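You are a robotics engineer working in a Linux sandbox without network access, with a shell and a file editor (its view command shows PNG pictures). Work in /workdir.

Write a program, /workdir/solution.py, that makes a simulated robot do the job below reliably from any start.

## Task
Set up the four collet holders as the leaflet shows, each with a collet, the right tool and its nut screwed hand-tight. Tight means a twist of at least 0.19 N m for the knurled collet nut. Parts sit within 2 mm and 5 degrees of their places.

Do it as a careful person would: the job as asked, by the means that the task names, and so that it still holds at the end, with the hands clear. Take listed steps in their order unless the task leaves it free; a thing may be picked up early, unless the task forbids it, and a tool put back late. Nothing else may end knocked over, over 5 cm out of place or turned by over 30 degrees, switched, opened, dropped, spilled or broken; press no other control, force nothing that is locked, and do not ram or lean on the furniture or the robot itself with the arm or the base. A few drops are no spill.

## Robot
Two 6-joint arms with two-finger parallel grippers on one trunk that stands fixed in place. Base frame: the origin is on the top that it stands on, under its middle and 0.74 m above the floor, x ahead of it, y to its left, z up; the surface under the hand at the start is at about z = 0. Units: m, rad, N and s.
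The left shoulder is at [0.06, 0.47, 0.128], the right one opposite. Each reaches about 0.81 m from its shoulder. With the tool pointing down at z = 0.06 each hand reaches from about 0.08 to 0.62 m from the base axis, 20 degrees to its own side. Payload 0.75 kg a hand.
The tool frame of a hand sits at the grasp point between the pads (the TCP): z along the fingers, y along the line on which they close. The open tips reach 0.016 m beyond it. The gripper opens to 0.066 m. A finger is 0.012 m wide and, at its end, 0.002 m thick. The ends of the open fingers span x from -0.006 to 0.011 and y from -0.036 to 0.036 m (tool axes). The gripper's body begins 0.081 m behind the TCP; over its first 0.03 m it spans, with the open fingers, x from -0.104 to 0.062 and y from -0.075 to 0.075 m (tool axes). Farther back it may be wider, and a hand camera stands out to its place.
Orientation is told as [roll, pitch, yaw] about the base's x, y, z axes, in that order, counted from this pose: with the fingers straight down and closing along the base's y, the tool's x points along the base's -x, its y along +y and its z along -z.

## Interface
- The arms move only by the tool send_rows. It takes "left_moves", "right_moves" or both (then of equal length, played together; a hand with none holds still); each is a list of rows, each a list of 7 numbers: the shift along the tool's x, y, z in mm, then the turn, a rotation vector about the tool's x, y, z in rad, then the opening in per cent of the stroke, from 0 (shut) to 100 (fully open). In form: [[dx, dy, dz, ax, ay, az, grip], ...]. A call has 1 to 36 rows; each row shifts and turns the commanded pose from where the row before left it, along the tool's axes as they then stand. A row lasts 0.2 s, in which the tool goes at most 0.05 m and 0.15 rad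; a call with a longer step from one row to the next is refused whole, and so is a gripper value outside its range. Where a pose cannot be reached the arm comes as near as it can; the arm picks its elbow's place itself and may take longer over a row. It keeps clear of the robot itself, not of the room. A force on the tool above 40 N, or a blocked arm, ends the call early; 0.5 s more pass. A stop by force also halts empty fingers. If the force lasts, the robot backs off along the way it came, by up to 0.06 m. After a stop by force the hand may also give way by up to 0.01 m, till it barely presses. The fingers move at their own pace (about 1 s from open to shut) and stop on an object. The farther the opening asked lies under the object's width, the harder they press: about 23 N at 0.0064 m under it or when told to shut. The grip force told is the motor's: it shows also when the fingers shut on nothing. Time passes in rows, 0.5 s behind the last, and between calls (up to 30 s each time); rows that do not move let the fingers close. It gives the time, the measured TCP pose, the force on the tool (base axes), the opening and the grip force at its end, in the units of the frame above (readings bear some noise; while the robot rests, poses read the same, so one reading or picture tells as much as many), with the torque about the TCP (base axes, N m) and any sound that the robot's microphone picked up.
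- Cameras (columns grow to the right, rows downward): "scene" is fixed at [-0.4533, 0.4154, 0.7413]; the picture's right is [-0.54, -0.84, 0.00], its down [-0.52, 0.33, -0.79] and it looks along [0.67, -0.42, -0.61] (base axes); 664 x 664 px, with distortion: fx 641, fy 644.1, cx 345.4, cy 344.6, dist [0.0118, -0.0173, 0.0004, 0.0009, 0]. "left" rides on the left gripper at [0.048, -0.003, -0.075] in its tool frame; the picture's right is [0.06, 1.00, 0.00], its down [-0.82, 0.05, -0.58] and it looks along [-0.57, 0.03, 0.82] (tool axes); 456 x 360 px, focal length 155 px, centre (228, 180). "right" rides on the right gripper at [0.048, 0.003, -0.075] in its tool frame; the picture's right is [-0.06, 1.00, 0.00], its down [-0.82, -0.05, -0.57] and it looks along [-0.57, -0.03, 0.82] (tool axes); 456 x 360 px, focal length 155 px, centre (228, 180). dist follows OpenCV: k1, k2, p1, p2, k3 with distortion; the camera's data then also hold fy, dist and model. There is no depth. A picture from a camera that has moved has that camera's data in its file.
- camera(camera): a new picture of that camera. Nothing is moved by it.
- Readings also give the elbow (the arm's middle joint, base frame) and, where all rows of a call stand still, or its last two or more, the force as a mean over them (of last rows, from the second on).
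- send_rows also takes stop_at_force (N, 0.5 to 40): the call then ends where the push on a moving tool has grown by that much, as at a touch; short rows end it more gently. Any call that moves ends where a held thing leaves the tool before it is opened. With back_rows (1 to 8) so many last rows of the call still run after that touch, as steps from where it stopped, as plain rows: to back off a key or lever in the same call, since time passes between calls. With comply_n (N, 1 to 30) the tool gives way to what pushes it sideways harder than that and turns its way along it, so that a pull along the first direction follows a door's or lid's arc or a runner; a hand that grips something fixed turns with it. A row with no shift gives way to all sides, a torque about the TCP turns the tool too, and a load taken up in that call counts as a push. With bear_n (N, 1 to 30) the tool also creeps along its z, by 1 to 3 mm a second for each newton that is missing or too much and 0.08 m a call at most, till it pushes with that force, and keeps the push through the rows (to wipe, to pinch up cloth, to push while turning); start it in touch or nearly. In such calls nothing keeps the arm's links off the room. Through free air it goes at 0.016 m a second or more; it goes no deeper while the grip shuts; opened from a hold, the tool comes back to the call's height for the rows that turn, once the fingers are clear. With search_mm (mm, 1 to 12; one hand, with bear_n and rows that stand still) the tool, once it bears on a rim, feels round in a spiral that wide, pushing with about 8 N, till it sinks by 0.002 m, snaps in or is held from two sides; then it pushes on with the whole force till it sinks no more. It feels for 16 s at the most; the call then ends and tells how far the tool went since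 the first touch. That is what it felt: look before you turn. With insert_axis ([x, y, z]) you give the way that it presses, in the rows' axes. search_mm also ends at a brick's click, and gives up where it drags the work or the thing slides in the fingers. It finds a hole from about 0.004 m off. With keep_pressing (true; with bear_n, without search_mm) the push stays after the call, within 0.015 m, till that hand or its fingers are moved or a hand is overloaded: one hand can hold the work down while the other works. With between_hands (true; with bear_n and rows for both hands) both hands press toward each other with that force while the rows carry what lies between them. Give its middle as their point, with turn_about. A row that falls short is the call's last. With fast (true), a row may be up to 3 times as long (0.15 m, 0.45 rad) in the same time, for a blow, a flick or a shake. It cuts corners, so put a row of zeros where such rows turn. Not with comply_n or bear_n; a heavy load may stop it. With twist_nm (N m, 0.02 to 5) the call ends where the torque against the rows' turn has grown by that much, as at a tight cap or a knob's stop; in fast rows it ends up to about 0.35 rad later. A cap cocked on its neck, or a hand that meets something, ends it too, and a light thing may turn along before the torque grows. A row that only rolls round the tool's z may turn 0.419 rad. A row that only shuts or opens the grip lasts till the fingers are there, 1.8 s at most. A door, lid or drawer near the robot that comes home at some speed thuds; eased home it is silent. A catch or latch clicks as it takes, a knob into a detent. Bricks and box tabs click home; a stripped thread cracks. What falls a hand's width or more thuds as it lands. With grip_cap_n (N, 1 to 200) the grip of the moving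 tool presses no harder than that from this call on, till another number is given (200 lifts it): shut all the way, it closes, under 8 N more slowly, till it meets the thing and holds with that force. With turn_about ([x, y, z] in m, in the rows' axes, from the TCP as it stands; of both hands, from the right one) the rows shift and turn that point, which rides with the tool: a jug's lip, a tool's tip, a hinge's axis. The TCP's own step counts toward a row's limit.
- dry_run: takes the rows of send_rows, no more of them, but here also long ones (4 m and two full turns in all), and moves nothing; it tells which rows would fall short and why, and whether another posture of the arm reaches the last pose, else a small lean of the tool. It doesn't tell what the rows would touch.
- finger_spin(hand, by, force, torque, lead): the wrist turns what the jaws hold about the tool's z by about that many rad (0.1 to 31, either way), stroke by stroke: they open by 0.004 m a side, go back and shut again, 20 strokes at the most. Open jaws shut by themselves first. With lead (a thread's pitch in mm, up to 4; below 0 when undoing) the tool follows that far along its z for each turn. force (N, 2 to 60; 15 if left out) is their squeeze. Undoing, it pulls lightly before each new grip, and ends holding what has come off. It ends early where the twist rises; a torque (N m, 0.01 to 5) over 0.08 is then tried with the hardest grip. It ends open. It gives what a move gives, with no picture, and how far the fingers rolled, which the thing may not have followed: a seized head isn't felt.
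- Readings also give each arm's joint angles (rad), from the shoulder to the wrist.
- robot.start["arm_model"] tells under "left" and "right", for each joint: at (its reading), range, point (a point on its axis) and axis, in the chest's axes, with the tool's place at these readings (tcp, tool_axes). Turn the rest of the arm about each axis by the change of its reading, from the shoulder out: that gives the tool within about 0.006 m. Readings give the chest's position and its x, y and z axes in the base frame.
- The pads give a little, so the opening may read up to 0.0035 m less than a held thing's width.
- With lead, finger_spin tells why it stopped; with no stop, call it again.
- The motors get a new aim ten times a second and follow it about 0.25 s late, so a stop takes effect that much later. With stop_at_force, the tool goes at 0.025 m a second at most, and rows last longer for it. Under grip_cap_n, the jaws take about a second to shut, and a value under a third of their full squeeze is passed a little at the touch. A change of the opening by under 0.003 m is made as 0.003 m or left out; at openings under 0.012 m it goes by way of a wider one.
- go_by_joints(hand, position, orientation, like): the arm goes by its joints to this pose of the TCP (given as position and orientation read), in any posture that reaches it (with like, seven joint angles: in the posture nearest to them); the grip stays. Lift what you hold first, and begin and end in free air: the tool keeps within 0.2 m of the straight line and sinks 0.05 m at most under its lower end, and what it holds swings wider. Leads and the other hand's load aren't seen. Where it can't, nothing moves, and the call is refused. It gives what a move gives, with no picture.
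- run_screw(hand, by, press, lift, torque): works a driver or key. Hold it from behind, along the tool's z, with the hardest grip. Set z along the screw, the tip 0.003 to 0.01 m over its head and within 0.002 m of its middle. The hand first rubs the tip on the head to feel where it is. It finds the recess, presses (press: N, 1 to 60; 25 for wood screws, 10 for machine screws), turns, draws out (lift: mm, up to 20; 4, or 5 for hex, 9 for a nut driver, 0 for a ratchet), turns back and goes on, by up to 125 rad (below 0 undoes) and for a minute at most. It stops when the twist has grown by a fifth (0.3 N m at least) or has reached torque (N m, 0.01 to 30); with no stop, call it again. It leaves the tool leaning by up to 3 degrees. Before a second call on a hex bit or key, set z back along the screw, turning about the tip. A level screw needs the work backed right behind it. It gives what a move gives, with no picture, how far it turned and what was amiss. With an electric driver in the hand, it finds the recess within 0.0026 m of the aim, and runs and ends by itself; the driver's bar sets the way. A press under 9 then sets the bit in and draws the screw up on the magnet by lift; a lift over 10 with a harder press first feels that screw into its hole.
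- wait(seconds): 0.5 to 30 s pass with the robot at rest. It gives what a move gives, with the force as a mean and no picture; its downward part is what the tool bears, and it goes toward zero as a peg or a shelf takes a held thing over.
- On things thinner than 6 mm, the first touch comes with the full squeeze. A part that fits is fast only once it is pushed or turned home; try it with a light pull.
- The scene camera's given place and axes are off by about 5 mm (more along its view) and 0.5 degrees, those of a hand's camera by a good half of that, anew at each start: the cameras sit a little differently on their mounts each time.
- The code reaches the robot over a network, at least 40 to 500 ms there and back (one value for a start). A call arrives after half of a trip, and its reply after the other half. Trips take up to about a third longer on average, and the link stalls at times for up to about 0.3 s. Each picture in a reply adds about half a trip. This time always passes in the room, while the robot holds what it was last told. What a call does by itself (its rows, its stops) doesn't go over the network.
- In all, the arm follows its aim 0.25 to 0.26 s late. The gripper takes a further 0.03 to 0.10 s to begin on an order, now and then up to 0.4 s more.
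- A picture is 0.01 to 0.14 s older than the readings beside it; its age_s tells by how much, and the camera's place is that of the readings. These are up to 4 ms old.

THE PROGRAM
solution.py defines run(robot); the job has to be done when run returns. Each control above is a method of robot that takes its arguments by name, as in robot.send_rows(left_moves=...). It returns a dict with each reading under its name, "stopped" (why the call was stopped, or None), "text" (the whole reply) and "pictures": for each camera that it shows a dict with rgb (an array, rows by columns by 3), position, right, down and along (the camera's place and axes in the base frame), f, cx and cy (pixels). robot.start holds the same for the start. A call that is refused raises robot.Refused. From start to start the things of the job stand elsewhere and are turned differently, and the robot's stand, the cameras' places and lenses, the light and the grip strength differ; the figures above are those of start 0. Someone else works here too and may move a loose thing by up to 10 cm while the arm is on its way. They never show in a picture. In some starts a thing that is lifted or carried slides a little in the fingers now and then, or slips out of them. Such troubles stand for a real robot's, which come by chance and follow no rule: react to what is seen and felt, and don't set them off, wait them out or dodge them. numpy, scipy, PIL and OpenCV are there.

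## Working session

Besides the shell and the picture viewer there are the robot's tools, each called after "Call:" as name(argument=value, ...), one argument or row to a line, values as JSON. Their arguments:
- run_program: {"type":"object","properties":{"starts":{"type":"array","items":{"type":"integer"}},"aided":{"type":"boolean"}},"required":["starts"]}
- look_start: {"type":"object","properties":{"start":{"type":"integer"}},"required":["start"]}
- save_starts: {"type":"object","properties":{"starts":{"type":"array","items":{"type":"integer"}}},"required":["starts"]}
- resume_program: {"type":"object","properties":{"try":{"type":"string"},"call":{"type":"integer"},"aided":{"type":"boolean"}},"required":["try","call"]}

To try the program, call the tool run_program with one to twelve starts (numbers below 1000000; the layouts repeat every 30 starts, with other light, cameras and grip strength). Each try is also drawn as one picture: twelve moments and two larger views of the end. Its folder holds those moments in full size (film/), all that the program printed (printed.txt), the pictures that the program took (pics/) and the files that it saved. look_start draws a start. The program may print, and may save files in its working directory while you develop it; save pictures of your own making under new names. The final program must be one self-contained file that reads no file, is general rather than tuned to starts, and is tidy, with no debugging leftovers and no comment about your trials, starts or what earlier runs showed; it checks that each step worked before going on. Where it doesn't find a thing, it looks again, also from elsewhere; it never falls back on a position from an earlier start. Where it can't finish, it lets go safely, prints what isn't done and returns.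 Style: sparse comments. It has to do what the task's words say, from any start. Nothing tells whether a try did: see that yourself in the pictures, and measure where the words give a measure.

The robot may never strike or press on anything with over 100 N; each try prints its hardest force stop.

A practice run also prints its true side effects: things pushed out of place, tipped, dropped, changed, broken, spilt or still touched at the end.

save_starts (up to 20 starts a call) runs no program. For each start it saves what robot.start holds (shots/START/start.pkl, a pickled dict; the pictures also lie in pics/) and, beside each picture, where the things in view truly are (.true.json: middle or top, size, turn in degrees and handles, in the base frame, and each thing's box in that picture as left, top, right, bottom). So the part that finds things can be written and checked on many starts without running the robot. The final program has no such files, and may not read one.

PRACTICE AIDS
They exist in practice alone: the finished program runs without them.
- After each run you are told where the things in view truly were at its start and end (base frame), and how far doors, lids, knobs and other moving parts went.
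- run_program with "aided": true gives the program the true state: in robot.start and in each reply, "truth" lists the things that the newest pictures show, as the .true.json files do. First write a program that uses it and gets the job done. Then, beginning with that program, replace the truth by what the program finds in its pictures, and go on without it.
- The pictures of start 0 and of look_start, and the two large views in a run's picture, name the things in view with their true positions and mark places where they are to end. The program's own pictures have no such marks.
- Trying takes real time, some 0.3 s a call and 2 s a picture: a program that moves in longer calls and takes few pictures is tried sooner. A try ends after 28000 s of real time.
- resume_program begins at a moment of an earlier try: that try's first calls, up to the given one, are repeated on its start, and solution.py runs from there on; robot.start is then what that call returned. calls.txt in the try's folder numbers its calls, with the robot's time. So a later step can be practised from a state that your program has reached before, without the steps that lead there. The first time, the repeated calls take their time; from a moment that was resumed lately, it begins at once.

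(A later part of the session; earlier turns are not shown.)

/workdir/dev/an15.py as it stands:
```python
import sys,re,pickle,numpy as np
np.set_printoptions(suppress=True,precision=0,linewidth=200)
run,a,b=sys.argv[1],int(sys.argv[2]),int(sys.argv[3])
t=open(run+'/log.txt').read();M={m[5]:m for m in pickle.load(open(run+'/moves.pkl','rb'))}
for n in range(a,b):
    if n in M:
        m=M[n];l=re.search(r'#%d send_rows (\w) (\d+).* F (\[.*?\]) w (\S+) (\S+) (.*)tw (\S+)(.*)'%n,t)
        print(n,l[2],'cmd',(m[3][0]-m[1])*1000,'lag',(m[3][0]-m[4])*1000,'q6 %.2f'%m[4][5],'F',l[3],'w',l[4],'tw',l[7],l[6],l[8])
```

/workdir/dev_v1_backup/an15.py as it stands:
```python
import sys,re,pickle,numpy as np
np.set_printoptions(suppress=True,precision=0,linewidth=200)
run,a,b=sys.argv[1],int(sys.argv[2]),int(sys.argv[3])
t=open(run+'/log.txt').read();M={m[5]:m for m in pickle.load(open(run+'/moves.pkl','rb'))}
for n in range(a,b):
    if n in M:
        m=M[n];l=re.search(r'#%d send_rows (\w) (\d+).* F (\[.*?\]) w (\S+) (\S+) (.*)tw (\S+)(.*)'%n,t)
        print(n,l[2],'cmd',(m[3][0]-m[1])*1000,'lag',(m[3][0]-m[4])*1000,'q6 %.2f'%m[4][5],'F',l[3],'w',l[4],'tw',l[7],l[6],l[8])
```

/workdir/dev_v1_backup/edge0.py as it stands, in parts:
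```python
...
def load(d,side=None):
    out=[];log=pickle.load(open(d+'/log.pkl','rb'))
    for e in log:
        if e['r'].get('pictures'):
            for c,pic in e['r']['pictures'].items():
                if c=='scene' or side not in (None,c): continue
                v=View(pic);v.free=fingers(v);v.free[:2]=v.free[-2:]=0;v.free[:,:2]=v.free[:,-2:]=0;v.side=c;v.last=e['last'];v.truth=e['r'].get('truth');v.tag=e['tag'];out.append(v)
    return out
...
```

```bash
cd /workdir && python3 - <<'E'
import pickle,numpy as np
M=pickle.load(open('/workdir/runs/025_start366/moves.pkl','rb'));print([(m[5],int(1000*(m[3][0]-m[4])[5])) for m in M if abs(m[3][0]-m[4])[5]>.07])
E
n=$(python3 -c "
import pickle
M=pickle.load(open('/workdir/runs/025_start366/moves.pkl','rb'));print(max(M,key=lambda m:abs(m[3][0]-m[4])[5])[5])"); python3 dev/an15.py runs/025_start366 $((n-5)) $((n+4)); grep -vE "^  #|fit rack|lower z" runs/025_start491/log.txt | awk '/TROUBLE collet 3/{p=0} /PLAN collet 3/{exit} {print}' | tail -22 | cut -c1-160; sed -n 261,276p runs/025_start491/log.txt | cut -c1-170;  sed -n 395,450p runs/025_start491/log.txt | grep -vE "^  #" | cut -c1-160 | tail -22
```

```text
[(407, -72), (408, -90), (409, -109), (410, -127), (411, -123), (413, -111), (416, -77), (419, -70), (422, -73), (423, -77), (424, -77), (425, -73), (426, -73), (427, -71), (428, -78), (429, -70), (430, -71), (431, -71), (432, -71), (433, -71), (488, 96), (598, 105)]
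405 1 cmd [  3.   2.   2.   9.  -7. -22.] lag [  5.   7.  -1.  24.  -7. -35.] q6 0.73 F [0.6, -0.1, 4.4] w 0.0585 tw 0.12    
406 1 cmd [  1.   1. -12.   5.   8. -18.] lag [  5.   8. -13.  30.   1. -54.] q6 0.73 F [1.8, -0.3, 4.5] w 0.0585 tw 0.1    
407 1 cmd [  1.   1.  -3.   5.   4. -18.] lag [  6.   9. -16.  35.   5. -72.] q6 0.73 F [1.8, -0.2, 4.4] w 0.0585 tw 0.09    
408 1 cmd [  1.   1.  -3.   5.   4. -18.] lag [  7.  11. -18.  41.  10. -91.] q6 0.73 F [1.4, -0.7, 5.1] w 0.0585 tw 0.09    
409 1 cmd [  1.   1.  -3.   5.   4. -18.] lag [   8.   12.  -23.   46.   14. -109.] q6 0.73 F [1.3, 0.6, 5.4] w 0.0585 tw 0.11    
410 1 cmd [  1.   1.  -5.   5.   4. -18.] lag [   9.   13.  -28.   52.   21. -128.] q6 0.73 F [2.2, 0.8, 4.3] w 0.0585 tw 0.11    
411 1 cmd [0. 0. 0. 0. 0. 0.] lag [   9.   12.  -28.   47.   21. -124.] q6 0.73 F [0.8, 0.6, 7.3] w 0.0411 tw 0.12    
413 5 cmd [  -0. -101.  -57.   -1.  137.    2.] lag [  -0.  -15.  -33.   47.   20. -112.] q6 0.72 F [-0.2, -1.2, -6.3] w 0.0411 tw 0.07    
  fit frame pic 84 score 0.22 seen 35 x [-4.78  3.7  -0.05] sd [0.99 1.25 0.97]
  fit frame pic 84 score 0.24 seen 35 x [-9.34  5.38 -0.68] sd [1.12 0.93 0.97]
  fit frame pic 84 score 0.16 seen 32 x [ 2.91 -0.91  0.16] sd [1.72 2.01 0.98]
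  fit frame pic 84 score 0.18 seen 35 x [-3.6  -5.57  0.12] sd [1.07 1.56 0.97]
  fit frame pic 84 score 0.46 seen 35 x [-0.55  0.76 -0.04] sd [0.92 1.2  0.97]
  fit frame pic 84 score 0.83 seen 35 x [-1.09  3.16  0.11] sd [0.46 1.1  0.95]
  fit frame pic 84 score 0.51 seen 40 x [-0.4  -0.92 -0.09] sd [0.59 0.57 1.  ]
  fit frame pic 84 score 0.26 seen 35 x [-8.02  1.31 -0.52] sd [1.64 1.45 0.97]
  fit frame pic 84 score 0.32 seen 35 x [-3.04 -7.71 -0.52] sd [0.95 1.41 0.97]
  fit frame pic 84 score 0.13 seen 35 x [ 3.86 -1.66  0.28] sd [1.21 1.19 0.96]
  fit frame pic 84 score 0.27 seen 35 x [-9.72  7.79 -0.25] sd [1.2  0.98 0.96]
  fit frame pic 84 score 0.16 seen 34 x [-2.68 -2.43 -0.27] sd [2.36 1.92 0.97]
  fit frame pic 84 score 0.17 seen 35 x [3.02 1.34 0.08] sd [1.73 1.61 0.96]
  fit frame pic 84 score 0.22 seen 34 x [ 3.45 -0.15  0.19] sd [1.6  1.64 0.96]
  fit frame pic 84 score 0.11 seen 35 x [ 1.29 -0.49  0.05] sd [2.21 2.04 0.96]
SEARCH collet 0.62 [ 652. -210.    0.]
SEARCH collet 0.55 [ 583. -198.    0.]
SEARCH collet 0.49 [ 331. -231.    0.]
  fit frame pic 91 score 0.25 seen 40 x [-2.67  6.71  0.16] sd [0.45 0.31 0.96]
LYING collet score 0.50 [ 334. -231.    0.] -179.51829453379068
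TRUTH noted collet centre-mine [-75.89 144.95   0.93] tilt 0 mine 82 at [0.259, -0.078, 0.012]
SURVEY missing [0, 0, 0, 0, 0, 0]
ERR collet left lean 45 [ 0.69 -0.97] tilt [-0.29  0.11] z 57.7
  #140 send_rows l 1  t 246.1 p [ 349.3 -160.    82.7] F [-3.7, 14.7, 0.1] w 0.0453 0.1  tw -0.09 
  #141 send_rows l 2  t 247.3 p [ 349.4 -158.6   97.8] F [0.8, -3.1, -5.4] w 0.0453 0.0  tw -0.1 
  fit rack pic 142 score 0.36 seen 133 x [ 0.81  1.71 -1.46  5.67  2.55 -1.23] sd [0.54 0.23 0.5  3.79 3.79 4.  ]
  fit frame pic 142 score 0.55 seen 34 x [ 1.05  1.08 -3.48] sd [0.68 0.66 0.47]
SEATFIT collet [ 1.05  1.08 -3.48] 0.55
TROUBLE collet 3 the collet does not sit in T4
  #143 send_rows l 1  t 249.4 p [ 348.1 -160.   100.1] F [2.7, -6.8, -3.7] w 0.0453 0.2  tw -0.11 
  #144 send_rows l 3  t 250.8 p [ 348.6 -161.   138.2] F [1.6, -2.7, -2.7] w 0.0453 0.0  tw -0.1 
  #146 send_rows l 34  t 259.0 p [279.4 479.1 283. ] F [6.0, -0.2, 3.7] w 0.0453 0.2  tw 0.01 
  #150 send_rows r 22  t 265.4 p [ 343.2 -147.8  149. ] F [1.9, 2.9, 3.3] w 0.066 0.1  tw 0.02 
  fit rack pic 151 score 0.67 seen 224 x [ 0.31  0.46  0.52  1.89 -2.67 -3.44] sd [0.34 0.28 0.62 4.57 5.22 2.26]
  fit frame pic 151 score 0.81 seen 40 x [-0.43  0.18  1.6 ] sd [0.25 0.23 2.17]
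SEATFIT collet [-0.43  0.18  1.6 ] 0.81
FELL IN
  #157 send_rows r 22  t 273.9 p [ 301.6 -463.7  280.1] F [5.3, 0.8, 6.0] w 0.066 0.0  tw -0.04 
  fit frame pic 268 score 0.28 seen 40 x [5.76 4.93 0.15] sd [0.73 0.65 1.  ]
  fit frame pic 268 score 0.28 seen 40 x [-4.53  5.42 -0.05] sd [0.64 0.53 0.99]
  fit frame pic 268 score 0.36 seen 40 x [-6.2   7.17 -0.25] sd [0.93 0.79 0.99]
  fit frame pic 268 score 0.45 seen 37 x [ 4.75 -5.32 -0.1 ] sd [0.82 0.96 0.99]
  fit frame pic 268 score 0.16 seen 36 x [ 4.29 -2.76 -0.18] sd [1.12 1.27 0.99]
  fit frame pic 268 score 0.01 seen 36 x [-0.37  0.2   0.01] sd [2.47 3.35 0.99]
  fit frame pic 268 score 0.16 seen 36 x [-0.63 -5.18  0.01] sd [1.43 0.71 0.99]
  fit frame pic 268 score 0.31 seen 35 x [3.05 4.71 0.2 ] sd [1.2  0.76 0.98]
  fit frame pic 268 score 0.26 seen 35 x [ 3.16 -0.12  0.17] sd [1.58 1.27 0.98]
  fit frame pic 268 score 0.52 seen 35 x [-3.53  8.39 -0.52] sd [0.97 1.3  0.98]
  fit frame pic 268 score 0.32 seen 35 x [-0.48  4.19 -0.26] sd [1.19 1.6  0.98]
  fit frame pic 268 score 0.38 seen 35 x [ 0.52 -1.24  0.13] sd [1.04 1.27 0.97]
  fit frame pic 268 score 0.13 seen 35 x [2.18 0.85 0.07] sd [2.   1.83 0.96]
  fit frame pic 271 score 0.89 seen 119 x [1.23 1.13 2.26 2.75] sd [0.14 0.15 0.43 3.53]
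  fit frame pic 274 score 0.88 seen 119 x [-0.33  0.08  1.37 -2.13] sd [0.15 0.14 0.45 3.55]
TOOLS ['gold', 'blac', 'brow', 'silv'] [1.   2.23]
TRUTH noted twist drill centre-mine [ 3.21 -1.19 -0.87] tilt 0 mine 0 at [0.31, -0.344, 0.05]
TRUTH noted reamer centre-mine [ 2.83 -1.13 -0.87] tilt 0 mine 0 at [0.341, -0.3, 0.048]
TRUTH noted countersink centre-mine [ 4.27 -0.8  -0.87] tilt 0 mine 0 at [0.355, -0.375, 0.044]
TRUTH noted spot drill centre-mine [ 2.89  0.26 -1.37] tilt 0 mine 0 at [0.385, -0.33, 0.043]
SURVEY missing [0, 0, 0, 0, 0, 0]
PLAN collet 0 left posture 0 stop None lean -0 at [225.66  85.6   -0.08] take [6.64 0.   0.  ] put [40.69  0.    0.  ] gaps 37 16
```

```bash
cd /workdir && ls && ls dev && wc -l dev/p*.py && cat dev/build.py
```

```text
dev
dev_v1_backup
pics
runs
shots
solution.py
start0
v
an1.py
an10.py
an11.py
an12.py
an13.py
an14.py
an15.py
an16.py
an17.py
an2.py
an3.py
an4.py
an5.py
an6.py
an7.py
an8.py
an9.py
base.py
build.py
cal0.pkl
cl.py
dbg.py
ed.py
edge0.py
final_v1.py
held.pkl
kin.py
lay.py
ld.py
lg.sh
mock.py
p1.py
p1_old.txt
p2.py
p2_old.txt
p3.py
p3_old.txt
p4.py
p4_old.txt
p5.py
p6.py
p7.py
plot.py
pv.py
quiet.txt
racks.pkl
sheet.py
t1.py
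t10.py
t11.py
t12.py
t13.py
t14.py
t15.py
t16.py
t17.py
t18.py
t19.py
t2.py
t20.py
t21.py
t22.py
t23.py
t24.py
t25.py
t3.py
t30.py
t31.py
t32.py
t33.py
t34.py
t35.py
t36.py
t37.py
t38.py
t39.py
t4.py
t40.py
t5.py
t6.py
t7.py
t8.py
t9.py
unused.py
x0.py
x1.py
x2.py
x3.py
x4.py
x5.py
x6.py
x7.py
x9.py
  421 dev/p1.py
  277 dev/p2.py
  340 dev/p3.py
  230 dev/p4.py
  208 dev/p5.py
  129 dev/p6.py
  303 dev/p7.py
   25 dev/plot.py
   11 dev/pv.py
 1944 total
import sys,re
# usage: build.py final | build.py dev [extra files]
mode=sys.argv[1]
import glob
parts=sorted(glob.glob('/workdir/dev/p[0-9].py'))
if len(sys.argv)>2: parts=[f'/workdir/dev/p{k}.py' for k in sys.argv[2]]
s=''
for p in parts:
    for l in open(p):
        if '#DEV' in l and (mode=='final' or l.startswith('from p')): continue
        s+=l
if mode!='final':
    s+='\n\n'+open('/workdir/dev/dbg.py').read()
    for f in sys.argv[3:]: s+='\n\n'+open('/workdir/dev/'+f).read()
s=re.sub(r'\n{4,}','\n\n\n',s)
open('/workdir/solution.py','w').write(s)
compile(s,'solution.py','exec');print(len(s.splitlines()),'lines')
```

```bash
cd /workdir && cat dev/p3*.py
```

```text
from p2 import *  #DEV


# ---------------------------------------------------------------- arms

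STROKE, TIP = 0.066, 0.016
PAD = np.array([2.5, 0, 9]) * MM                    # where parts are held, in the hand's frame
PLAY = np.array([2.5, 11, 4.5, 2, 2, 2]) * 0.001    # half of each joint's dead band
STICKY = np.array([0.1, 0.08, 0.01, 0.002, 0.002, 0.002])    # how much each joint is spared in small moves
REACH, WRIST = 0.592, 0.200


class Trouble(Exception):
    """A step did not work."""


def straight(a, b, gap=0.036):
    step = a.step_to(b)
    count = int(max(norm(step[:3]) / gap, norm(step[3:]) / 0.125)) + 1
    return [a.moved(step * (k + 1) / count) for k in range(count)]


class Arm:
    """Moves one hand to true poses, allowing for the arm's errors and the play in its joints."""

    def __init__(self, robot, side, calibration):
        self.robot, self.side, self.calibration = robot, side, calibration
        self.sign = 1 if side == "left" else -1
        self.chain = Chain(robot.start, side)
        self.shoulder = self.chain.points[1]
        self.limits = self.chain.range + [0.03, -0.03]
        self.limits[4, 0] = 0.25                    # a straight wrist cannot follow
        self.screwing = np.sign(self.chain.axes[5] @ self.chain.tool.R[:, 2]) * np.eye(6)[5]
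        self.note(robot.start)
        self.aim, self.slack, self.opening = self.q, np.zeros(6), self.width
        self.given_mount = self.chain.forward(self.q)[0].inverse() @ given_pose(robot.start["pictures"][side])
        self.mount, self.mount_fits = self.given_mount, []
        self.part = self.gripped = self.tip = None
        self.slide = 0.0

    def note(self, reply):
        self.q = np.array(reply[self.side + "_joint angles"])[JOINTS]
        self.width = reply[self.side + "_gripper_width"]
        self.lift = reply[self.side + "_ft_force"][2]
        self.twist = reply[self.side + "_wrist_torque"][2]

    @property
    def pose(self):
        return self.chain.forward(self.q, self.calibration.error(self.side))[0]

    @property
    def wrist(self):
        """The last joint's angle, which grows as the hand screws in."""
        return self.q @ self.screwing

    @property
    def held(self):
        """The held part's pose in the hand."""
        return self.gripped @ standing(0, 0, z=-self.slide)

    @property
    def point(self):
        """The held part's foot, or else the pads, in the hand's frame."""
        return self.held.p if self.part else PAD

    def holds(self):
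        return self.part is not None and self.width > 0.005

    def polar(self, hand):
        """A pose as bearing and distance from the shoulder, height, and yaw from that bearing, roll and pitch."""
        out = hand.p - self.shoulder
        yaw, roll, pitch = Rotation.from_matrix(hand.R @ attitude(0)).as_euler("ZXY")
        return np.array([bearing(out), norm(out[:2]), hand.p[2], wrap(yaw - bearing(out)), roll, pitch])

    def from_polar(self, angle, distance, z, yaw, roll, pitch):
        R = turn([0, 0, angle + yaw]) @ turn([roll, 0, 0]) @ attitude(0, -pitch)
        return Pose(level(self.shoulder, z) + distance * heading(angle), R)

    def headroom(self, hand):
        """How far the hand could rise from a pose before the arm is stretched out."""
        wrist = hand.p - WRIST * hand.R[:, 2] - self.shoulder
        spare = REACH ** 2 - wrist[0] ** 2 - wrist[1] ** 2
        return np.sqrt(spare) - wrist[2] if spare > 0 else -1.0

    def above(self, hand, height):
        return hand.shifted(min(height, self.headroom(hand)) * UP)

    def joints_along(self, poses):
        path, q = [], self.q
        for pose in poses:
            q = self.chain.inverse(pose, q, self.calibration.error(self.side))
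            if q is None or (q < self.limits[:, 0]).any() or (q > self.limits[:, 1]).any():
                return None
            path.append(q)
        return path

    def commands(self, path):
        """Joint commands for a path, each with the side of the dead band that it leans on."""
        sag, slack, commands = self.aim - self.q - self.slack, self.slack, []
        for before, q in zip([self.q] + path, path):
            slack = np.clip(slack + 6 * (q - before), -PLAY, PLAY)
            commands.append((q + sag + slack, slack))
        return commands

    def rows(self, aims):
        hands = [self.chain.forward(aim)[0] for aim in [self.aim] + aims]
        steps = [a.inverse() @ b for a, b in zip(hands, hands[1:])]
        grip = min(100.0, 100 * self.opening / STROKE)
        return [[*(step.p / MM).tolist(), *turn_of(step.R).tolist(), grip] for step in steps]

    def can_follow(self, poses):
        path = self.joints_along(poses)
        if path is None:
            return False
        aims = [aim for aim, _ in self.commands(path)][::-(len(path) // 30 + 1)][::-1]
        try:
            return "every row is in reach" in self.robot.dry_run(**{self.side + "_moves": self.rows(aims)})
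        except self.robot.Refused:
            return False

    def can_reach(self, goal, rise):
        """Whether the hand can come down to a pose from that far above it, whatever lies between."""
        a, b = self.polar(self.pose), self.polar(goal.shifted(rise * UP))
        poses = [self.from_polar(*(a + (b - a) * share)) for share in np.linspace(0.1, 1, 10)]
        poses = [self.above(pose, np.clip(0.2 - pose.p[2], 0, 0.15)) for pose in poses]
        return self.can_follow(poses + straight(poses[-1], goal, 0.05))

    def send(self, rows, aim, slack):
        try:
            reply = self.robot.send_rows(**{self.side + "_moves": rows})
        except self.robot.Refused as refusal:
            raise Trouble(f"a move was refused: {refusal}") from refusal
        MOVES.append((self.side, self.aim, self.q, [aim], np.array(reply[self.side + "_joint angles"])[JOINTS], CTX["robot"].n, reply[self.side + "_ft_force"], self.opening))  #DEV
        self.note(reply)
        self.aim, self.slack = aim, slack
        lag = self.chain.forward(self.q)[0].step_to(self.chain.forward(aim)[0])
        if reply["stopped"] or norm(lag[:3]) > 0.04 or norm(lag[3:]) > 0.15:
            self.aim, self.slack = self.q, np.zeros(6)
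            raise Trouble(reply["stopped"] or "the arm fell short")
        if self.part and not self.holds():
            raise Trouble(f"the {self.part.kind.name} slipped out")

    def play(self, commands):
        for first in range(0, len(commands), 36):
            some = commands[first:first + 36]
            self.send(self.rows([aim for aim, _ in some]), *some[-1])

    def follow(self, poses):
        path = self.joints_along(poses)
        if path is None:
            raise Trouble("a pose is out of reach")
        self.play(self.commands(path))

    def move(self, goal, gap=0.02):
        self.follow(straight(self.pose, goal, gap))

    def rise(self, height, gap=0.02):
        self.move(self.pose.shifted(min(height, self.headroom(self.pose) + 0.01) * UP), gap)

    def miss(self, goal):
        hand = self.pose
        return np.r_[goal.out(self.point) - hand.out(self.point), turn_of(goal.R @ hand.R.T)]

    def nudge(self, goal):
        """A small move, made mostly by the elbow and wrist, as the shoulder sticks and jumps."""
        hand, slopes, _ = self.chain.forward(self.q, self.calibration.error(self.side))
        J, weight = slopes[:, :6], np.array([1, 1, 0.5, 0.05, 0.05, 0.05])
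        J[:3] += cross(J[3:].T, hand.R @ self.point).T
        step = np.linalg.lstsq(np.vstack([J * weight[:, None], np.diag(STICKY)]),
                               np.r_[self.miss(goal) * weight, np.zeros(6)], rcond=None)[0]
        self.play(self.commands([self.q + step]))

    def settle(self, goal, within=0.7 * MM):
        for _ in range(6):
            miss = self.miss(goal)
            if norm(miss[:3]) > 5 * MM or norm(miss[3:]) > 1.5 * DEG:
                self.move(goal, 0.012)
            elif norm(miss[:3] * [1, 1, 0.4]) > within:
                self.nudge(goal)
            else:
                break

    def lower(self, over, mouth, end):
        """Lowers the point along over(height), gently near the mouth, to the end or a touch; gives its height."""
        z, push = self.pose.out(self.point)[2], 0.0
        while z > end + 1.5 * MM:
            step = min(z - end, 0.003 if abs(z - mouth - MM) < 0.007 else np.clip(z - mouth - 0.005, 0.008, 0.012))
            goal = over(z - step) if z > mouth + MM else self.pose.shifted(-step * UP)
            if step < 0.004:
                self.nudge(goal)
            else:
                self.move(goal, 0.02 if z > mouth else 0.004)
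            before, z = z, self.pose.out(self.point)[2]
            push = max(0.0, push + step - (before - z))
            log("   lower z %.1f push %.1f" % (z * 1000, push * 1000), "off", -self.miss(over(z))[:2] * 1000, "tilt", self.miss(over(z))[3:5] / DEG)  #DEV
            if push > (0.004 if self.lift > 7.5 else 0.010 if before - z < 0.4 * step else 0.018):
                self.move(self.pose.shifted(0.5 * push * UP))
                break
        return z

    def roll(self, angle, sink=0.0):
        """Turns the wrist alone; screwing in is positive."""
        count = int(abs(angle) / 0.41) + 1
        hand = self.chain.forward(self.aim)[0] @ Pose(sink * UP, turn(angle * UP))
        aim = self.chain.inverse(hand, self.aim + angle * self.screwing)
        row = [0, 0, sink / MM / count, 0, 0, angle / count, 100 * self.opening / STROKE]
        self.send([[float(value) for value in row]] * count, self.aim if aim is None else aim, self.slack)

    def grip(self, opening):
        self.opening = opening
        self.play([(self.aim, self.slack)])
        if opening:                                 # the wrist gives up its twist as the fingers open
            self.aim, self.slack = np.r_[self.aim[:5], self.q[5]], np.r_[self.slack[:5], 0]

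    def shuts_on(self, kind):
        """Shuts the fingers and tells whether they meet something as thick as a kind of part."""
        self.grip(0)
        return abs(self.width - 2 * kind.radius + MM) < 4.5 * MM

    def strain(self, enough):
        """Twists what is gripped in small steps; gives the highest twist."""
        peak = 0.0
        for _ in range(7):
            self.roll(0.035)
            peak = max(peak, self.twist)
            if peak >= enough:
                break
        return peak

    def take(self, part, planned, picture):
        """Notes how a part sits in the fingers that have just shut on it, which centre it between them."""
        seen = self.pose.inverse() @ part.pose
        at = planned.into(PAD)[2]
        R = turn(cross(planned.R[:, 2], unit(seen.R[:, 2] * [1, 0, 1]))) @ planned.R
        self.part, self.gripped, self.slide = part, Pose(seen.out(at * UP) * [1, 0, 1] - at * R[:, 2], R), 0.0
        log("held", (self.gripped.p - planned.p) * 1000, "y %.1f" % (seen.out(at * UP)[1] * 1000), "w", self.width)  #DEV
        if part.kind in TOOLS:
            self.tip = tip_patches(picture, part.kind, self.mount.inverse() @ self.gripped, np.zeros(1))[0]

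    def release(self, opening, rise=0.0):
        self.part = None
        self.grip(opening)
        if rise:
            self.rise(rise)

    def check_hold(self, picture):
        """Measures how far a tool or an upright nut has slid down in the fingers."""
        kind, seen, slide = self.part.kind, self.mount.inverse() @ self.gripped, self.slide
        if kind in TOOLS:
            score = likeness(self.tip, tip_patches(picture, kind, seen, SLIDES))
            slide = SLIDES[(score + 0.08 * (abs(SLIDES - slide) < 2 * MM)).argmax()]
            log("HOLD", kind.name, "%.1f" % (slide * 1000), "score %.2f" % score.max())  #DEV
        elif kind is NUT and self.part.posture == UPRIGHT:
            def model(x):
                frame = seen @ standing(0, 0, z=-self.slide - x[0])
                return part_outline(NUT, UPRIGHT, frame.inverse().p), frame

            fit = Fit(picture, model, [6 * MM])
            slide += fit.x[0] * (fit.score > 0.45)
            log("HOLD nut %.1f" % (1000 * (self.slide + fit.x[0])), "score %.2f" % fit.score)  #DEV
        if abs(slide - self.slide) > 2 * MM:
            log("SLID", kind.name, "%.1f" % (slide * 1000))  #DEV
            self.slide = slide

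    def check_tilt(self, picture):
        """Measures how a tool has tilted in the fingers; only sideways where its foot shows against the dark bore."""
        kind, held, across = self.part.kind, self.held, np.eye(3)[1]
        foot = self.pose.out(held.p)
        sight = picture.pose.p - foot
        clear = (foot[2] - COLLET.seat - COLLET.height) * norm(sight[:2]) / sight[2] > 0.011

        def tilt(forward, sideways):
            return np.r_[0, 0, 0, forward * across + sideways * cross(across, held.R[:, 2])]

        def model(x):
            frame = self.mount.inverse() @ held.moved(tilt(*x[:2]), PAD) @ standing(0, 0, z=x[2])
            return shank_outline(kind.radius + x[3], frame.inverse().p), frame

        seen = self.mount.inverse() @ held
        wall = kind.radius * unit(level(seen.inverse().p)) + np.outer(np.linspace(0.012, 0.03, 9), UP)
        view = picture.unlike(seen.out(wall))
        view.cover(seen.out(column(0.008, 0.05, kind.height)))
        fit = Fit(view, model, [2.3 * DEG, 2.3 * DEG, 0.7 * MM, 0.3 * MM])
        log("TILT", kind.name, "clear %d" % clear, fit.x / [DEG, DEG, MM, MM], "score %.2f seen %d" % (fit.score, fit.seen))  #DEV
        picture.__dict__.setdefault("outs", []).append(model(fit.x)); self.last_fit = fit  #DEV
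        if fit.score > 0.7 and fit.seen > 15:
            self.gripped = self.gripped.moved(tilt(fit.x[0] * clear, fit.x[1]), PAD)

    def look(self):
        picture = Picture(self.robot.camera(camera=self.side)["pictures"][self.side], self.width)
        if self.width > 0.06 and len(self.mount_fits) < 5:
            fit = Fit(picture, lambda x: (finger_outline(self.width), self.given_mount.moved(x).inverse()),
                      [2 * MM] * 3 + [0.25 * DEG] * 3, noise=0.5)
            if fit.score > 0.6:
                self.mount_fits.append(fit.x)
                self.mount = self.given_mount.moved(np.median(self.mount_fits, 0))
        picture.mask_fingers(self.mount)
        picture.arm, picture.q = self, self.q
        self.calibration.wander(self.side, self.pose)
        self.place(picture)
        keep(self, picture)  #DEV
        return picture

    def place(self, picture):
        """Gives a picture its pose by the present calibration; returns how that shifts the rack in it."""
        hand, slopes, _ = self.chain.forward(picture.q, self.calibration.error(self.side))
        picture.pose = hand @ self.mount
        return self.calibration.sight(self.side, hand, slopes)

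    def sight_rack(self, picture, loads, tries=3):
        """Improves the calibration from the rack in a picture; tells whether it was seen well."""
        H = self.place(picture)
        rack, camera, prior = self.calibration.rack(), picture.pose.inverse(), H @ self.calibration.P @ H.T

        def model(x):
            frame = camera @ rack.moved(x)
            return rack_outline(frame.inverse().p, loads), frame

        fit = Fit(picture, model, prior, tries)
        trace("rack", picture, fit)  #DEV
        if fit.score < 0.4 or fit.seen < 50:
            return False
        spread = np.linalg.inv(fit.information + np.eye(6))
        self.calibration.update(H, fit.x + spread @ np.linalg.solve(prior, fit.x), 4 * spread)
        self.place(picture)
        return True

    def find_rack(self, picture, loads):
        state, guess = self.calibration, guess_rack(picture)
        kept, yaw = (state.x.copy(), state.P.copy()), bearing(guess.R[:, 0])
        if state.P[0, 0] > 0.05 ** 2:
            state.x[:3] = guess.p[0], guess.p[1], yaw
        across = np.zeros((3, 6))
        across[:2, :3], across[2, 5] = np.linalg.svd([guess.p - picture.pose.p])[2][1:], 1
        state.update(across @ self.place(picture), across @ state.rack().step_to(guess),
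                     np.diag([0.008, 0.008, 2.5 * DEG]) ** 2)
        if self.sight_rack(picture, loads, tries=8):
            return True
        state.x, state.P = kept
        return False
```

```bash
cd /workdir && cat dev/p7.py dev/p6.py
```

```text
from p6 import *  #DEV


# ---------------------------------------------------------------- the job

FEELING_ROUND = np.array([(0, 0), (-1, 0), (1.5, 0), (0, 2), (0, -2), (-3, 0), (3.5, 0), (0, 0)]) * MM
SNUG, TIGHT = 0.22, 0.36        # twists as read, which holds up to 0.13 N m of the wrist's own friction
SHORT_STROKE, LONG_STROKE = 0.4, 2.0


class Job:
    def __init__(self, robot):
        calibration = Calibration()
        self.bench = Bench(calibration)
        self.arms = [Arm(robot, side, calibration) for side in ("left", "right")]
        self.planner = Planner(self.bench, self.arms)
        self.scout = Scout(self.planner)
        self.tight = []

    def sight(self, arm):
        """Looks at the held part and the rack."""
        picture = arm.look()
        if arm.part:
            arm.check_hold(picture)
            if arm.part.kind in FLUTED:
                arm.check_tilt(picture)
            body = column(arm.part.kind.radius + 1.5 * MM, 0, arm.part.kind.height)
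            picture.cover((arm.mount.inverse() @ arm.held).out(body))
            say("hold", self, arm)  #DEV
        arm.sight_rack(picture, self.bench.cylinders())
        return picture

    def approach(self, plan):
        """Brings the open fingers round the part; False where a close look calls for a new plan."""
        bench, (arm, part, held, take, _, _) = self.bench, plan
        kind, posture, clear = part.kind, part.posture, headway(part, take)

        def grasp(rise=0.0):
            return hand_for(take, held, part.pose).shifted(rise * UP)

        arm.opening = opening_for(kind)
        self.planner.travel(arm, arm.above(take, clear + 0.035), part)
        if posture == LYING:
            arm.settle(grasp(clear), 1.2 * MM)
            low = grasp().out(PAD)[2]
            z = arm.lower(lambda z: grasp(z - low), low + 3 * MM, low - 6 * MM * (kind in TOOLS))
            if kind in TOOLS:
                part.frame.p[2] = z + ((FINGER - PAD) @ arm.pose.R[2]).min()
                log("FLOOR %.1f" % (part.frame.p[2] * 1000))  #DEV
                if part.frame.p[2] > 6 * MM:
                    raise Trouble(f"the fingers met something beside the {kind.name}")
            return True
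        for spread, rise, tolerance in ((8 * MM, clear, 2 * MM), (2 * MM, 0, 2 * MM), (1.5 * MM, 0, 0.7 * MM)):
            picture = arm.look()
            there = bench.locate(picture, part, spread)
            say("located %d" % there if rise else "located" if spread < 2 * MM else "near", self, part)  #DEV
            if not there:
                bench.parts.remove(part)
                bench.mistaken.append(part)
            if rise or not there:
                bench.note_parts([picture])
            if not there and bench.missing(kind) > 0:
                raise Trouble(f"the {kind.name} is not where it was")
            if not there or part.posture != posture or hand_gap(grasp(), arm.opening, bench.points(part)) < 2 * MM:
                return False
            arm.settle(grasp(rise), tolerance)
        return True

    def pick(self, plan):
        """Grips and lifts the planned part; False where a new plan is needed."""
        arm, part, kind = plan.arm, plan.part, plan.part.kind
        if not self.approach(plan):
            return False
        if not arm.shuts_on(kind):
            raise Trouble(f"the {kind.name} was missed")
        if kind is COLLET and part.posture == UPRIGHT and plan.stop is None and arm.width < 0.0224:
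            part.posture = INVERTED
            arm.release(opening_for(kind), 0.04)
            return False
        picture = arm.look()
        if part.posture != LYING:
            self.bench.locate(picture, part, 1.5 * MM)
        self.bench.parts.remove(part)
        self.bench.lifted.append(part)
        arm.take(part, plan.held, picture)
        say("gripped", self, arm)  #DEV
        arm.follow([arm.pose.shifted(z * UP) for z in (0.005, 0.012, 0.02, 0.03, 0.045)])
        arm.check_hold(arm.look())
        say("lifted", self, arm)  #DEV
        return True

    def insert(self, arm, hand, index, mouth, end):
        """Lowers the held part into a holder, trying round about where it stands on the mouth."""
        rim, aside, rise = self.bench.rim(index), np.zeros(3), 0.045 if arm.part.kind in FLUTED else 0.03

        def over(z):
            return hand_for(hand, arm.held, Pose(level(self.bench.holder(index), z) + aside, np.eye(3)))

        self.planner.travel(arm, arm.above(over(rim), rise))
        for x, y in FEELING_ROUND:
            self.sight(arm)
            aside = x * cross(UP, hand.R[:, 1]) + y * level(hand.R[:, 1])
            arm.settle(over(rim + 0.007), 1.5 * MM)
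            self.sight(arm)
            arm.settle(over(rim + 0.006))
            say("over", self, arm)  #DEV
            z = arm.lower(over, mouth, end)
            if z < (mouth + end) / 2 + MM:
                if norm(arm.miss(over(z))[:2]) > 5.5 * MM:
                    raise Trouble(f"the {arm.part.kind.name} slid off the holder")
                kind = arm.part.kind; aside = np.zeros(3); e = arm.miss(over(z)); ax = np.array([cross(UP, hand.R[:, 1]), level(hand.R[:, 1])])  #DEV
                log("ERR", kind.name, arm.side, "lean %.0f" % (np.arccos(-hand.R[2, 2]) / DEG), ax @ e[:3] * 1000, "tilt", ax @ e[3:] / DEG, "z %.1f" % (z * 1000))  #DEV
                return
            log("BLOCKED at", z)  #DEV
            arm.move(arm.pose.shifted((rim + 0.007 - z) * UP), 0.005)
            arm.move(arm.above(over(rim), rise))
        raise Trouble(f"the {arm.part.kind.name} does not go in")

    def seat(self, plan, index):
        """Puts the held part into a holder, lets go and makes sure that it is there."""
        bench, arm, kind = self.bench, plan.arm, plan.part.kind
        mouth, end = (NOSE_Z + 0.003, kind.seat + 0.005) if kind is NUT else (bench.rim(index), kind.seat + 0.002)
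        self.insert(arm, plan.put, index, mouth, end)
        if kind is COLLET:
            arm.release(opening_for(kind), 0.02)
            seated = bench.shows_collet(self.sight(arm), index)
        else:
            arm.release(opening_for(kind))
            seated = self.feels(arm, kind, hand_for(plan.put, plan.held, bench.seat(index, kind, end - kind.seat)))
        if not seated:
            raise Trouble(f"the {kind.name} does not sit in T{index + 1}")
        bench.loads[index].append(kind)
        say("SEATED", self, Part(kind, bench.seat(index, kind)))  #DEV

    def feels(self, arm, kind, hand):
        """Whether the fingers find a kind of part at a pose."""
        arm.settle(hand, 1.5 * MM)
        there = arm.shuts_on(kind)
        log("FEELS", kind.name, arm.width)  #DEV
        arm.release(opening_for(kind), 0.02)
        return there

    def set_down(self, arm, hand, pose):
        """Lowers the held part onto the surface under a pose and lets go."""
        def over(z):
            return hand_for(hand, arm.held, Pose(level(pose.p, z), pose.R))

        self.planner.travel(arm, arm.above(over(pose.p[2]), 0.06))
        arm.settle(over(pose.p[2] + 0.015), 2 * MM)
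        arm.lower(over, pose.p[2] + 2 * MM, pose.p[2] - 5 * MM)
        arm.release(opening_for(arm.part.kind), 0.05)

    def relay(self, plan):
        kind, pose = plan.part.kind, plan.put @ plan.held
        self.set_down(plan.arm, plan.put, pose)
        lying = self.scout.examine(kind, level(pose.out(kind.height / 2 * UP)))
        if lying and plan.stop == LYING and lying.frame.R[:, 0] @ pose.R[:, 2] < -0.7:
            lying.frame = lying.frame @ standing(0, 0, np.pi)

    def let_go(self, plan):
        """Frees the hand after a trouble; a part that it still holds is laid down where there is room."""
        arm, part = plan.arm, plan.part
        if arm.holds():
            tilts = np.radians([90, 70, 55]) if part.kind in TOOLS else [tilt_of(part.kind, part.posture)]
            with suppress(Trouble):
                arm.rise(0.04)
                hand = next((hand for tilt in tilts
                             for hand in self.planner.rest_hands(arm, part, arm.held, tilt, MARGINS[-1])), None)
                if hand:
                    self.set_down(arm, hand, hand @ arm.held)
        if arm.holds():
            here = arm.pose
            with suppress(Trouble):
                arm.lower(lambda z: here.shifted((z - here.out(arm.point)[2]) * UP), 0, 0)
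        arm.release(opening_for(part.kind), 0.05)

    def reach_holder(self, index, kind, opening):
        """Brings the nearer hand upright over a holder; gives the arm and its pose there by the part's height."""
        bench, held = self.bench, hold_on(kind, 0)
        arm = self.planner.nearest_arms(bench.holder(index))[0]

        def around(rise, yaw=None):
            yaw = bearing(-arm.pose.R[:, 0]) if yaw is None else yaw
            return bench.seat(index, kind, rise) @ standing(0, 0, yaw) @ held.inverse()

        arm.opening = opening
        if norm(arm.pose.p - around(0).p) > 0.04 or arm.pose.R[2, 2] > -0.99:
            self.planner.travel(arm, arm.above(around(0, 0), kind.height - kind.hold + 0.02))
            self.sight(arm)
        return arm, around

    def fell_in(self, kind, index):
        """Whether a part that left the fingers has landed in its holder."""
        if kind is not COLLET:
            arm, around = self.reach_holder(index, kind, opening_for(kind))
            return self.feels(arm, kind, around(0.004))
        picture = self.scout.look_at(self.bench.seat(index, kind, kind.height).p)
        if picture:
            picture.arm.sight_rack(picture, self.bench.cylinders())
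        return bool(picture) and self.bench.shows_collet(picture, index)

    def mount(self, kind, index):
        """Gets a part of a kind into a holder; after a trouble it looks round again and starts afresh."""
        bench, troubles = self.bench, 0
        for _ in range(12):
            plan = None
            try:
                plan = self.planner.plan(kind, index)
                if self.pick(plan):
                    if plan.stop is None:
                        return self.seat(plan, index)
                    self.relay(plan)
            except Trouble as trouble:
                print(f"T{index + 1}: {trouble}")
                log("TROUBLE", kind.name, index, trouble)  #DEV
                troubles += 1 if plan else 2
                if plan:
                    loose = plan.part in bench.lifted and not plan.arm.holds()
                    self.let_go(plan)
                    if loose and plan.stop is None and self.fell_in(kind, index):
                        log("FELL IN")  #DEV
                        return bench.loads[index].append(kind)
                if troubles > 5:
                    break
                self.scout.survey()
        raise Trouble(f"no {kind.name} could be put in")

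    def tighten(self, index, longest):
        """Screws a nut down stroke by stroke, then twists it with fresh grips till it is surely tight."""
        opening, turned, peaks, snug = 2 * NUT.radius + 0.01, 0.0, [], False
        arm, around = self.reach_holder(index, NUT, opening)
        arm.settle(around(0.0045), 1.5 * MM)
        try:
            while turned < 40 and len(peaks) < 4 and max(peaks, default=0) < TIGHT:
                if not snug or arm.wrist > 2:
                    arm.roll(-2.8 - arm.wrist)
                arm.settle(around(max(0, 0.0045 - turned * 0.24 * MM)), 1.2 * MM)
                if not arm.shuts_on(NUT):
                    raise Trouble("the nut is not between the fingers")
                if snug:
                    peaks.append(arm.strain(TIGHT))
                    snug = peaks[-1] > SNUG
                    log("PEAK", peaks[-1])  #DEV
                while arm.wrist < 2.5 and not snug:
                    angle = min(np.clip(17.5 - turned, SHORT_STROKE, longest), 2.85 - arm.wrist)
                    arm.roll(angle, 0.3 * MM * angle)
                    turned, snug = turned + angle, arm.twist > SNUG
                log("STROKE turned %.1f" % turned, "twist", arm.twist, "snug", snug)  #DEV
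                arm.grip(opening)
        finally:
            arm.release(opening, 0.025)
        log("TIGHT turned %.1f" % turned, "peaks", peaks)  #DEV
        height = self.bench.seated_height(self.sight(arm), index, NUT)
        say("tight", self, Part(NUT, self.bench.seat(index, NUT)))  #DEV
        if max(peaks, default=0) < TIGHT - 0.05:
            raise Trouble("the nut does not get tight")
        if height is not None and height > 2.5 * MM:
            raise Trouble("the nut is tight but stands too high")
        self.tight.append(index)

    def screw_on(self, index):
        self.mount(NUT, index)
        try:
            self.tighten(index, LONG_STROKE)
        except Trouble as trouble:
            print(f"T{index + 1}: {trouble}")
            log("TROUBLE tighten", index, trouble)  #DEV
            self.tighten(index, SHORT_STROKE)

    def work(self):
        self.scout.survey(first=True)
        steps = [(0, index, partial(self.mount, COLLET)) for index in (3, 2, 1, 0)]
        steps += [(1, index, partial(self.mount, TOOLS[index])) for index in (3, 2, 0, 1)]
        steps += [(2, index, self.screw_on) for index in range(4)]
        for stage, index, step in steps:
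            if len(self.bench.loads[index]) == stage:
                try:
                    step(index)
                except Trouble as trouble:
                    print(f"T{index + 1}: {trouble}")
                    log("GAVE UP", index, trouble)  #DEV

    def finish(self):
        for arm in self.arms:
            with suppress(Trouble):
                self.planner.park(arm)
        for index, load in enumerate(self.bench.loads):
            left = [kind.name for kind in (COLLET, TOOLS[index], NUT) if kind not in load]
            if left:
                print(f"Not done: T{index + 1} lacks its {', '.join(left)}.")
            elif index not in self.tight:
                print(f"Not done: the nut of T{index + 1} is not known to be tight.")
        if len(self.tight) == 4:
            print("All four holders are set up.")


def run(robot):
    job = Job(robot)
    try:
        job.work()
    except Trouble as trouble:
        print(f"Stopped: {trouble}")
    job.finish()
from p5 import *  #DEV


# ---------------------------------------------------------------- looking round

# x, y, z, yaw and lean of the left hand; the right one mirrors them.
RACK_VIEWS = ((0.28, 0.10, 0.3, 0, 0), (0.24, 0.04, 0.3, 0.3, 0), (0.34, 0.06, 0.3, -0.3, 0),
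              (0.28, 0.16, 0.3, -1.5, 0))
BENCH_VIEWS = ((0.30, 0.12, 0.27, 0, 0.4), (0.24, 0.02, 0.25, -1.57, 0), (0.24, 0.18, 0.25, -1.57, 0),
               (0.26, 0.35, 0.25, -1.57, 0))
WIDE_VIEWS = ((0.36, 0.56, 0.3, 0.6, 0.2), (0.46, 0.32, 0.27, -0.4, 0), (0.40, 0.08, 0.27, -0.6, 0),
              (0.05, 0.22, 0.25, -2.2, 0))


class Scout:
    """Takes the hand cameras round and fills in the bench."""

    def __init__(self, planner):
        self.planner, self.bench, self.arms = planner, planner.bench, planner.arms

    def view(self, arm, x, y, z, yaw=0.0, lean=0.0):
        """A picture from a place, or from as near to it as is safe; None where the hand cannot go there."""
        goal, points = Pose([x, y, z], attitude(yaw, lean)), self.bench.points()
        for _ in range(20):
            if arm.headroom(goal) > 0.01 and hand_gap(goal, STROKE, points) > 0.03:
                return self.picture_from(arm, goal)
            goal = goal.shifted(0.01 * unit(level(arm.shoulder - goal.p)))
        return None

    def picture_from(self, arm, goal):
        arm.opening = STROKE
        try:
            self.planner.travel(arm, goal)
        except Trouble:
            log("no view", goal.p)  #DEV
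            return None
        return arm.look()

    def views(self, arm, views):
        for x, y, z, yaw, lean in views:
            picture = self.view(arm, x, y * arm.sign, z, yaw * arm.sign, lean)
            if picture:
                yield picture

    def look_at(self, place):
        """A close picture from above a place, or None."""
        for height, lean, arm in product((0.065, 0.11, 0.16), (-0.25, 0.1), self.planner.nearest_arms(place)):
            held = Pose([0.02, 0, height], attitude(0, lean)).inverse()
            hand = self.planner.best_hand(arm, spun(Pose(place, np.eye(3))), held, STROKE, 0.02, 0.02)
            if hand and self.planner.route(arm, hand, STROKE):
                return self.picture_from(arm, hand)
        return None

    def calibrate(self, arm):
        """Finds the rack and learns the arm's errors from it."""
        loads = self.bench.cylinders()
        first = next((picture for picture in self.views(arm, RACK_VIEWS) if arm.find_rack(picture, loads)), None)
        if first is None:
            raise Trouble("the rack was not found")
        pictures = [first]
        for x, y, z, yaw in ((0, 0.06, 0.17, -0.6), (0.02, 0.10, 0.17, 0.5), (-0.02, 0.2, 0.24, -1.4)):
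            picture = self.view(arm, *self.bench.calibration.rack().out(np.array([x, y * arm.sign, z])), yaw * arm.sign)
            if picture:
                arm.sight_rack(picture, loads)
                pictures.append(picture)
        return pictures

    def survey(self, first=False):
        bench, pictures = self.bench, []
        for arm in self.arms:
            pictures += self.calibrate(arm) if first else []
            pictures += self.views(arm, BENCH_VIEWS)
        for picture in pictures:
            picture.arm.place(picture)
        bench.leaflet = guess_leaflet(pictures) or bench.leaflet
        log("leaflet", bench.leaflet and (bench.leaflet.p * 1000, bearing(bench.leaflet.R[:, 0]) / DEG), "rack", bench.calibration.x[:3] * 1000)  #DEV
        bench.parts = []
        bench.note_blocks(pictures)
        bench.note_parts(pictures, bench.mistaken)
        self.study_tools()
        if any(bench.missing(kind) > 0 for kind in KINDS):
            for arm in self.arms[::-1]:
                pictures += self.views(arm, WIDE_VIEWS)
            if len(bench.blocks) < 2:
                bench.note_blocks(pictures)
                self.study_tools()
            bench.note_parts(pictures, bench.mistaken)
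            for part in bench.mistaken[::-1]:
                if bench.missing(part.kind) > 0 and not part.in_block:
                    self.examine(part.kind, level(part.frame.p))
            for kind in KINDS:
                self.search(kind, pictures)
        log("SURVEY missing", [bench.missing(kind) for kind in KINDS])  #DEV

    def study_tools(self):
        bench, pictures = self.bench, []
        if TOOL_BLOCK in bench.blocks and any(bench.missing(kind) for kind in TOOLS):
            for yaw in (0.0, 1.0, -0.8, 1.8):
                block = bench.blocks[TOOL_BLOCK]
                arm = self.planner.nearest_arms(block.p)[0]
                picture = self.view(arm, *level(block.p + 0.03 * heading(yaw), 0.16), yaw)
                frame = picture and fit_block(picture, TOOL_BLOCK, block, 8 * MM)
                if frame:
                    bench.blocks[TOOL_BLOCK] = frame
                    pictures.append(picture)
                if len(pictures) == 2:
                    break
            bench.note_tools(pictures)

    def search(self, kind, pictures):
        """Takes close looks at what may be a fallen part, till none of its kind is missing."""
        bench, tried = self.bench, []
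        while bench.missing(kind) > 0 and len(tried) < 5:
            bare = [bench.bare(picture, tried) for picture in pictures]
            score, frame = guess_lying(bare, kind, bench.is_open, (0.25, 0), 0.6, 3 * MM)
            log("SEARCH", kind.name, "%.2f" % score, frame.p * 1000)  #DEV
            if score < 0.3:
                break
            tried.append(frame.p + column(0.03, 0, 0.01))
            self.examine(kind, frame.p)

    def examine(self, kind, place):
        """Notes what stands at a place, or the part of a kind that lies there."""
        picture = self.look_at(place)
        if picture:
            self.bench.note_parts([picture], least=0.5)
            if self.bench.missing(kind) > 0:
                return self.bench.note_lying(picture, kind, place)
        return None
```

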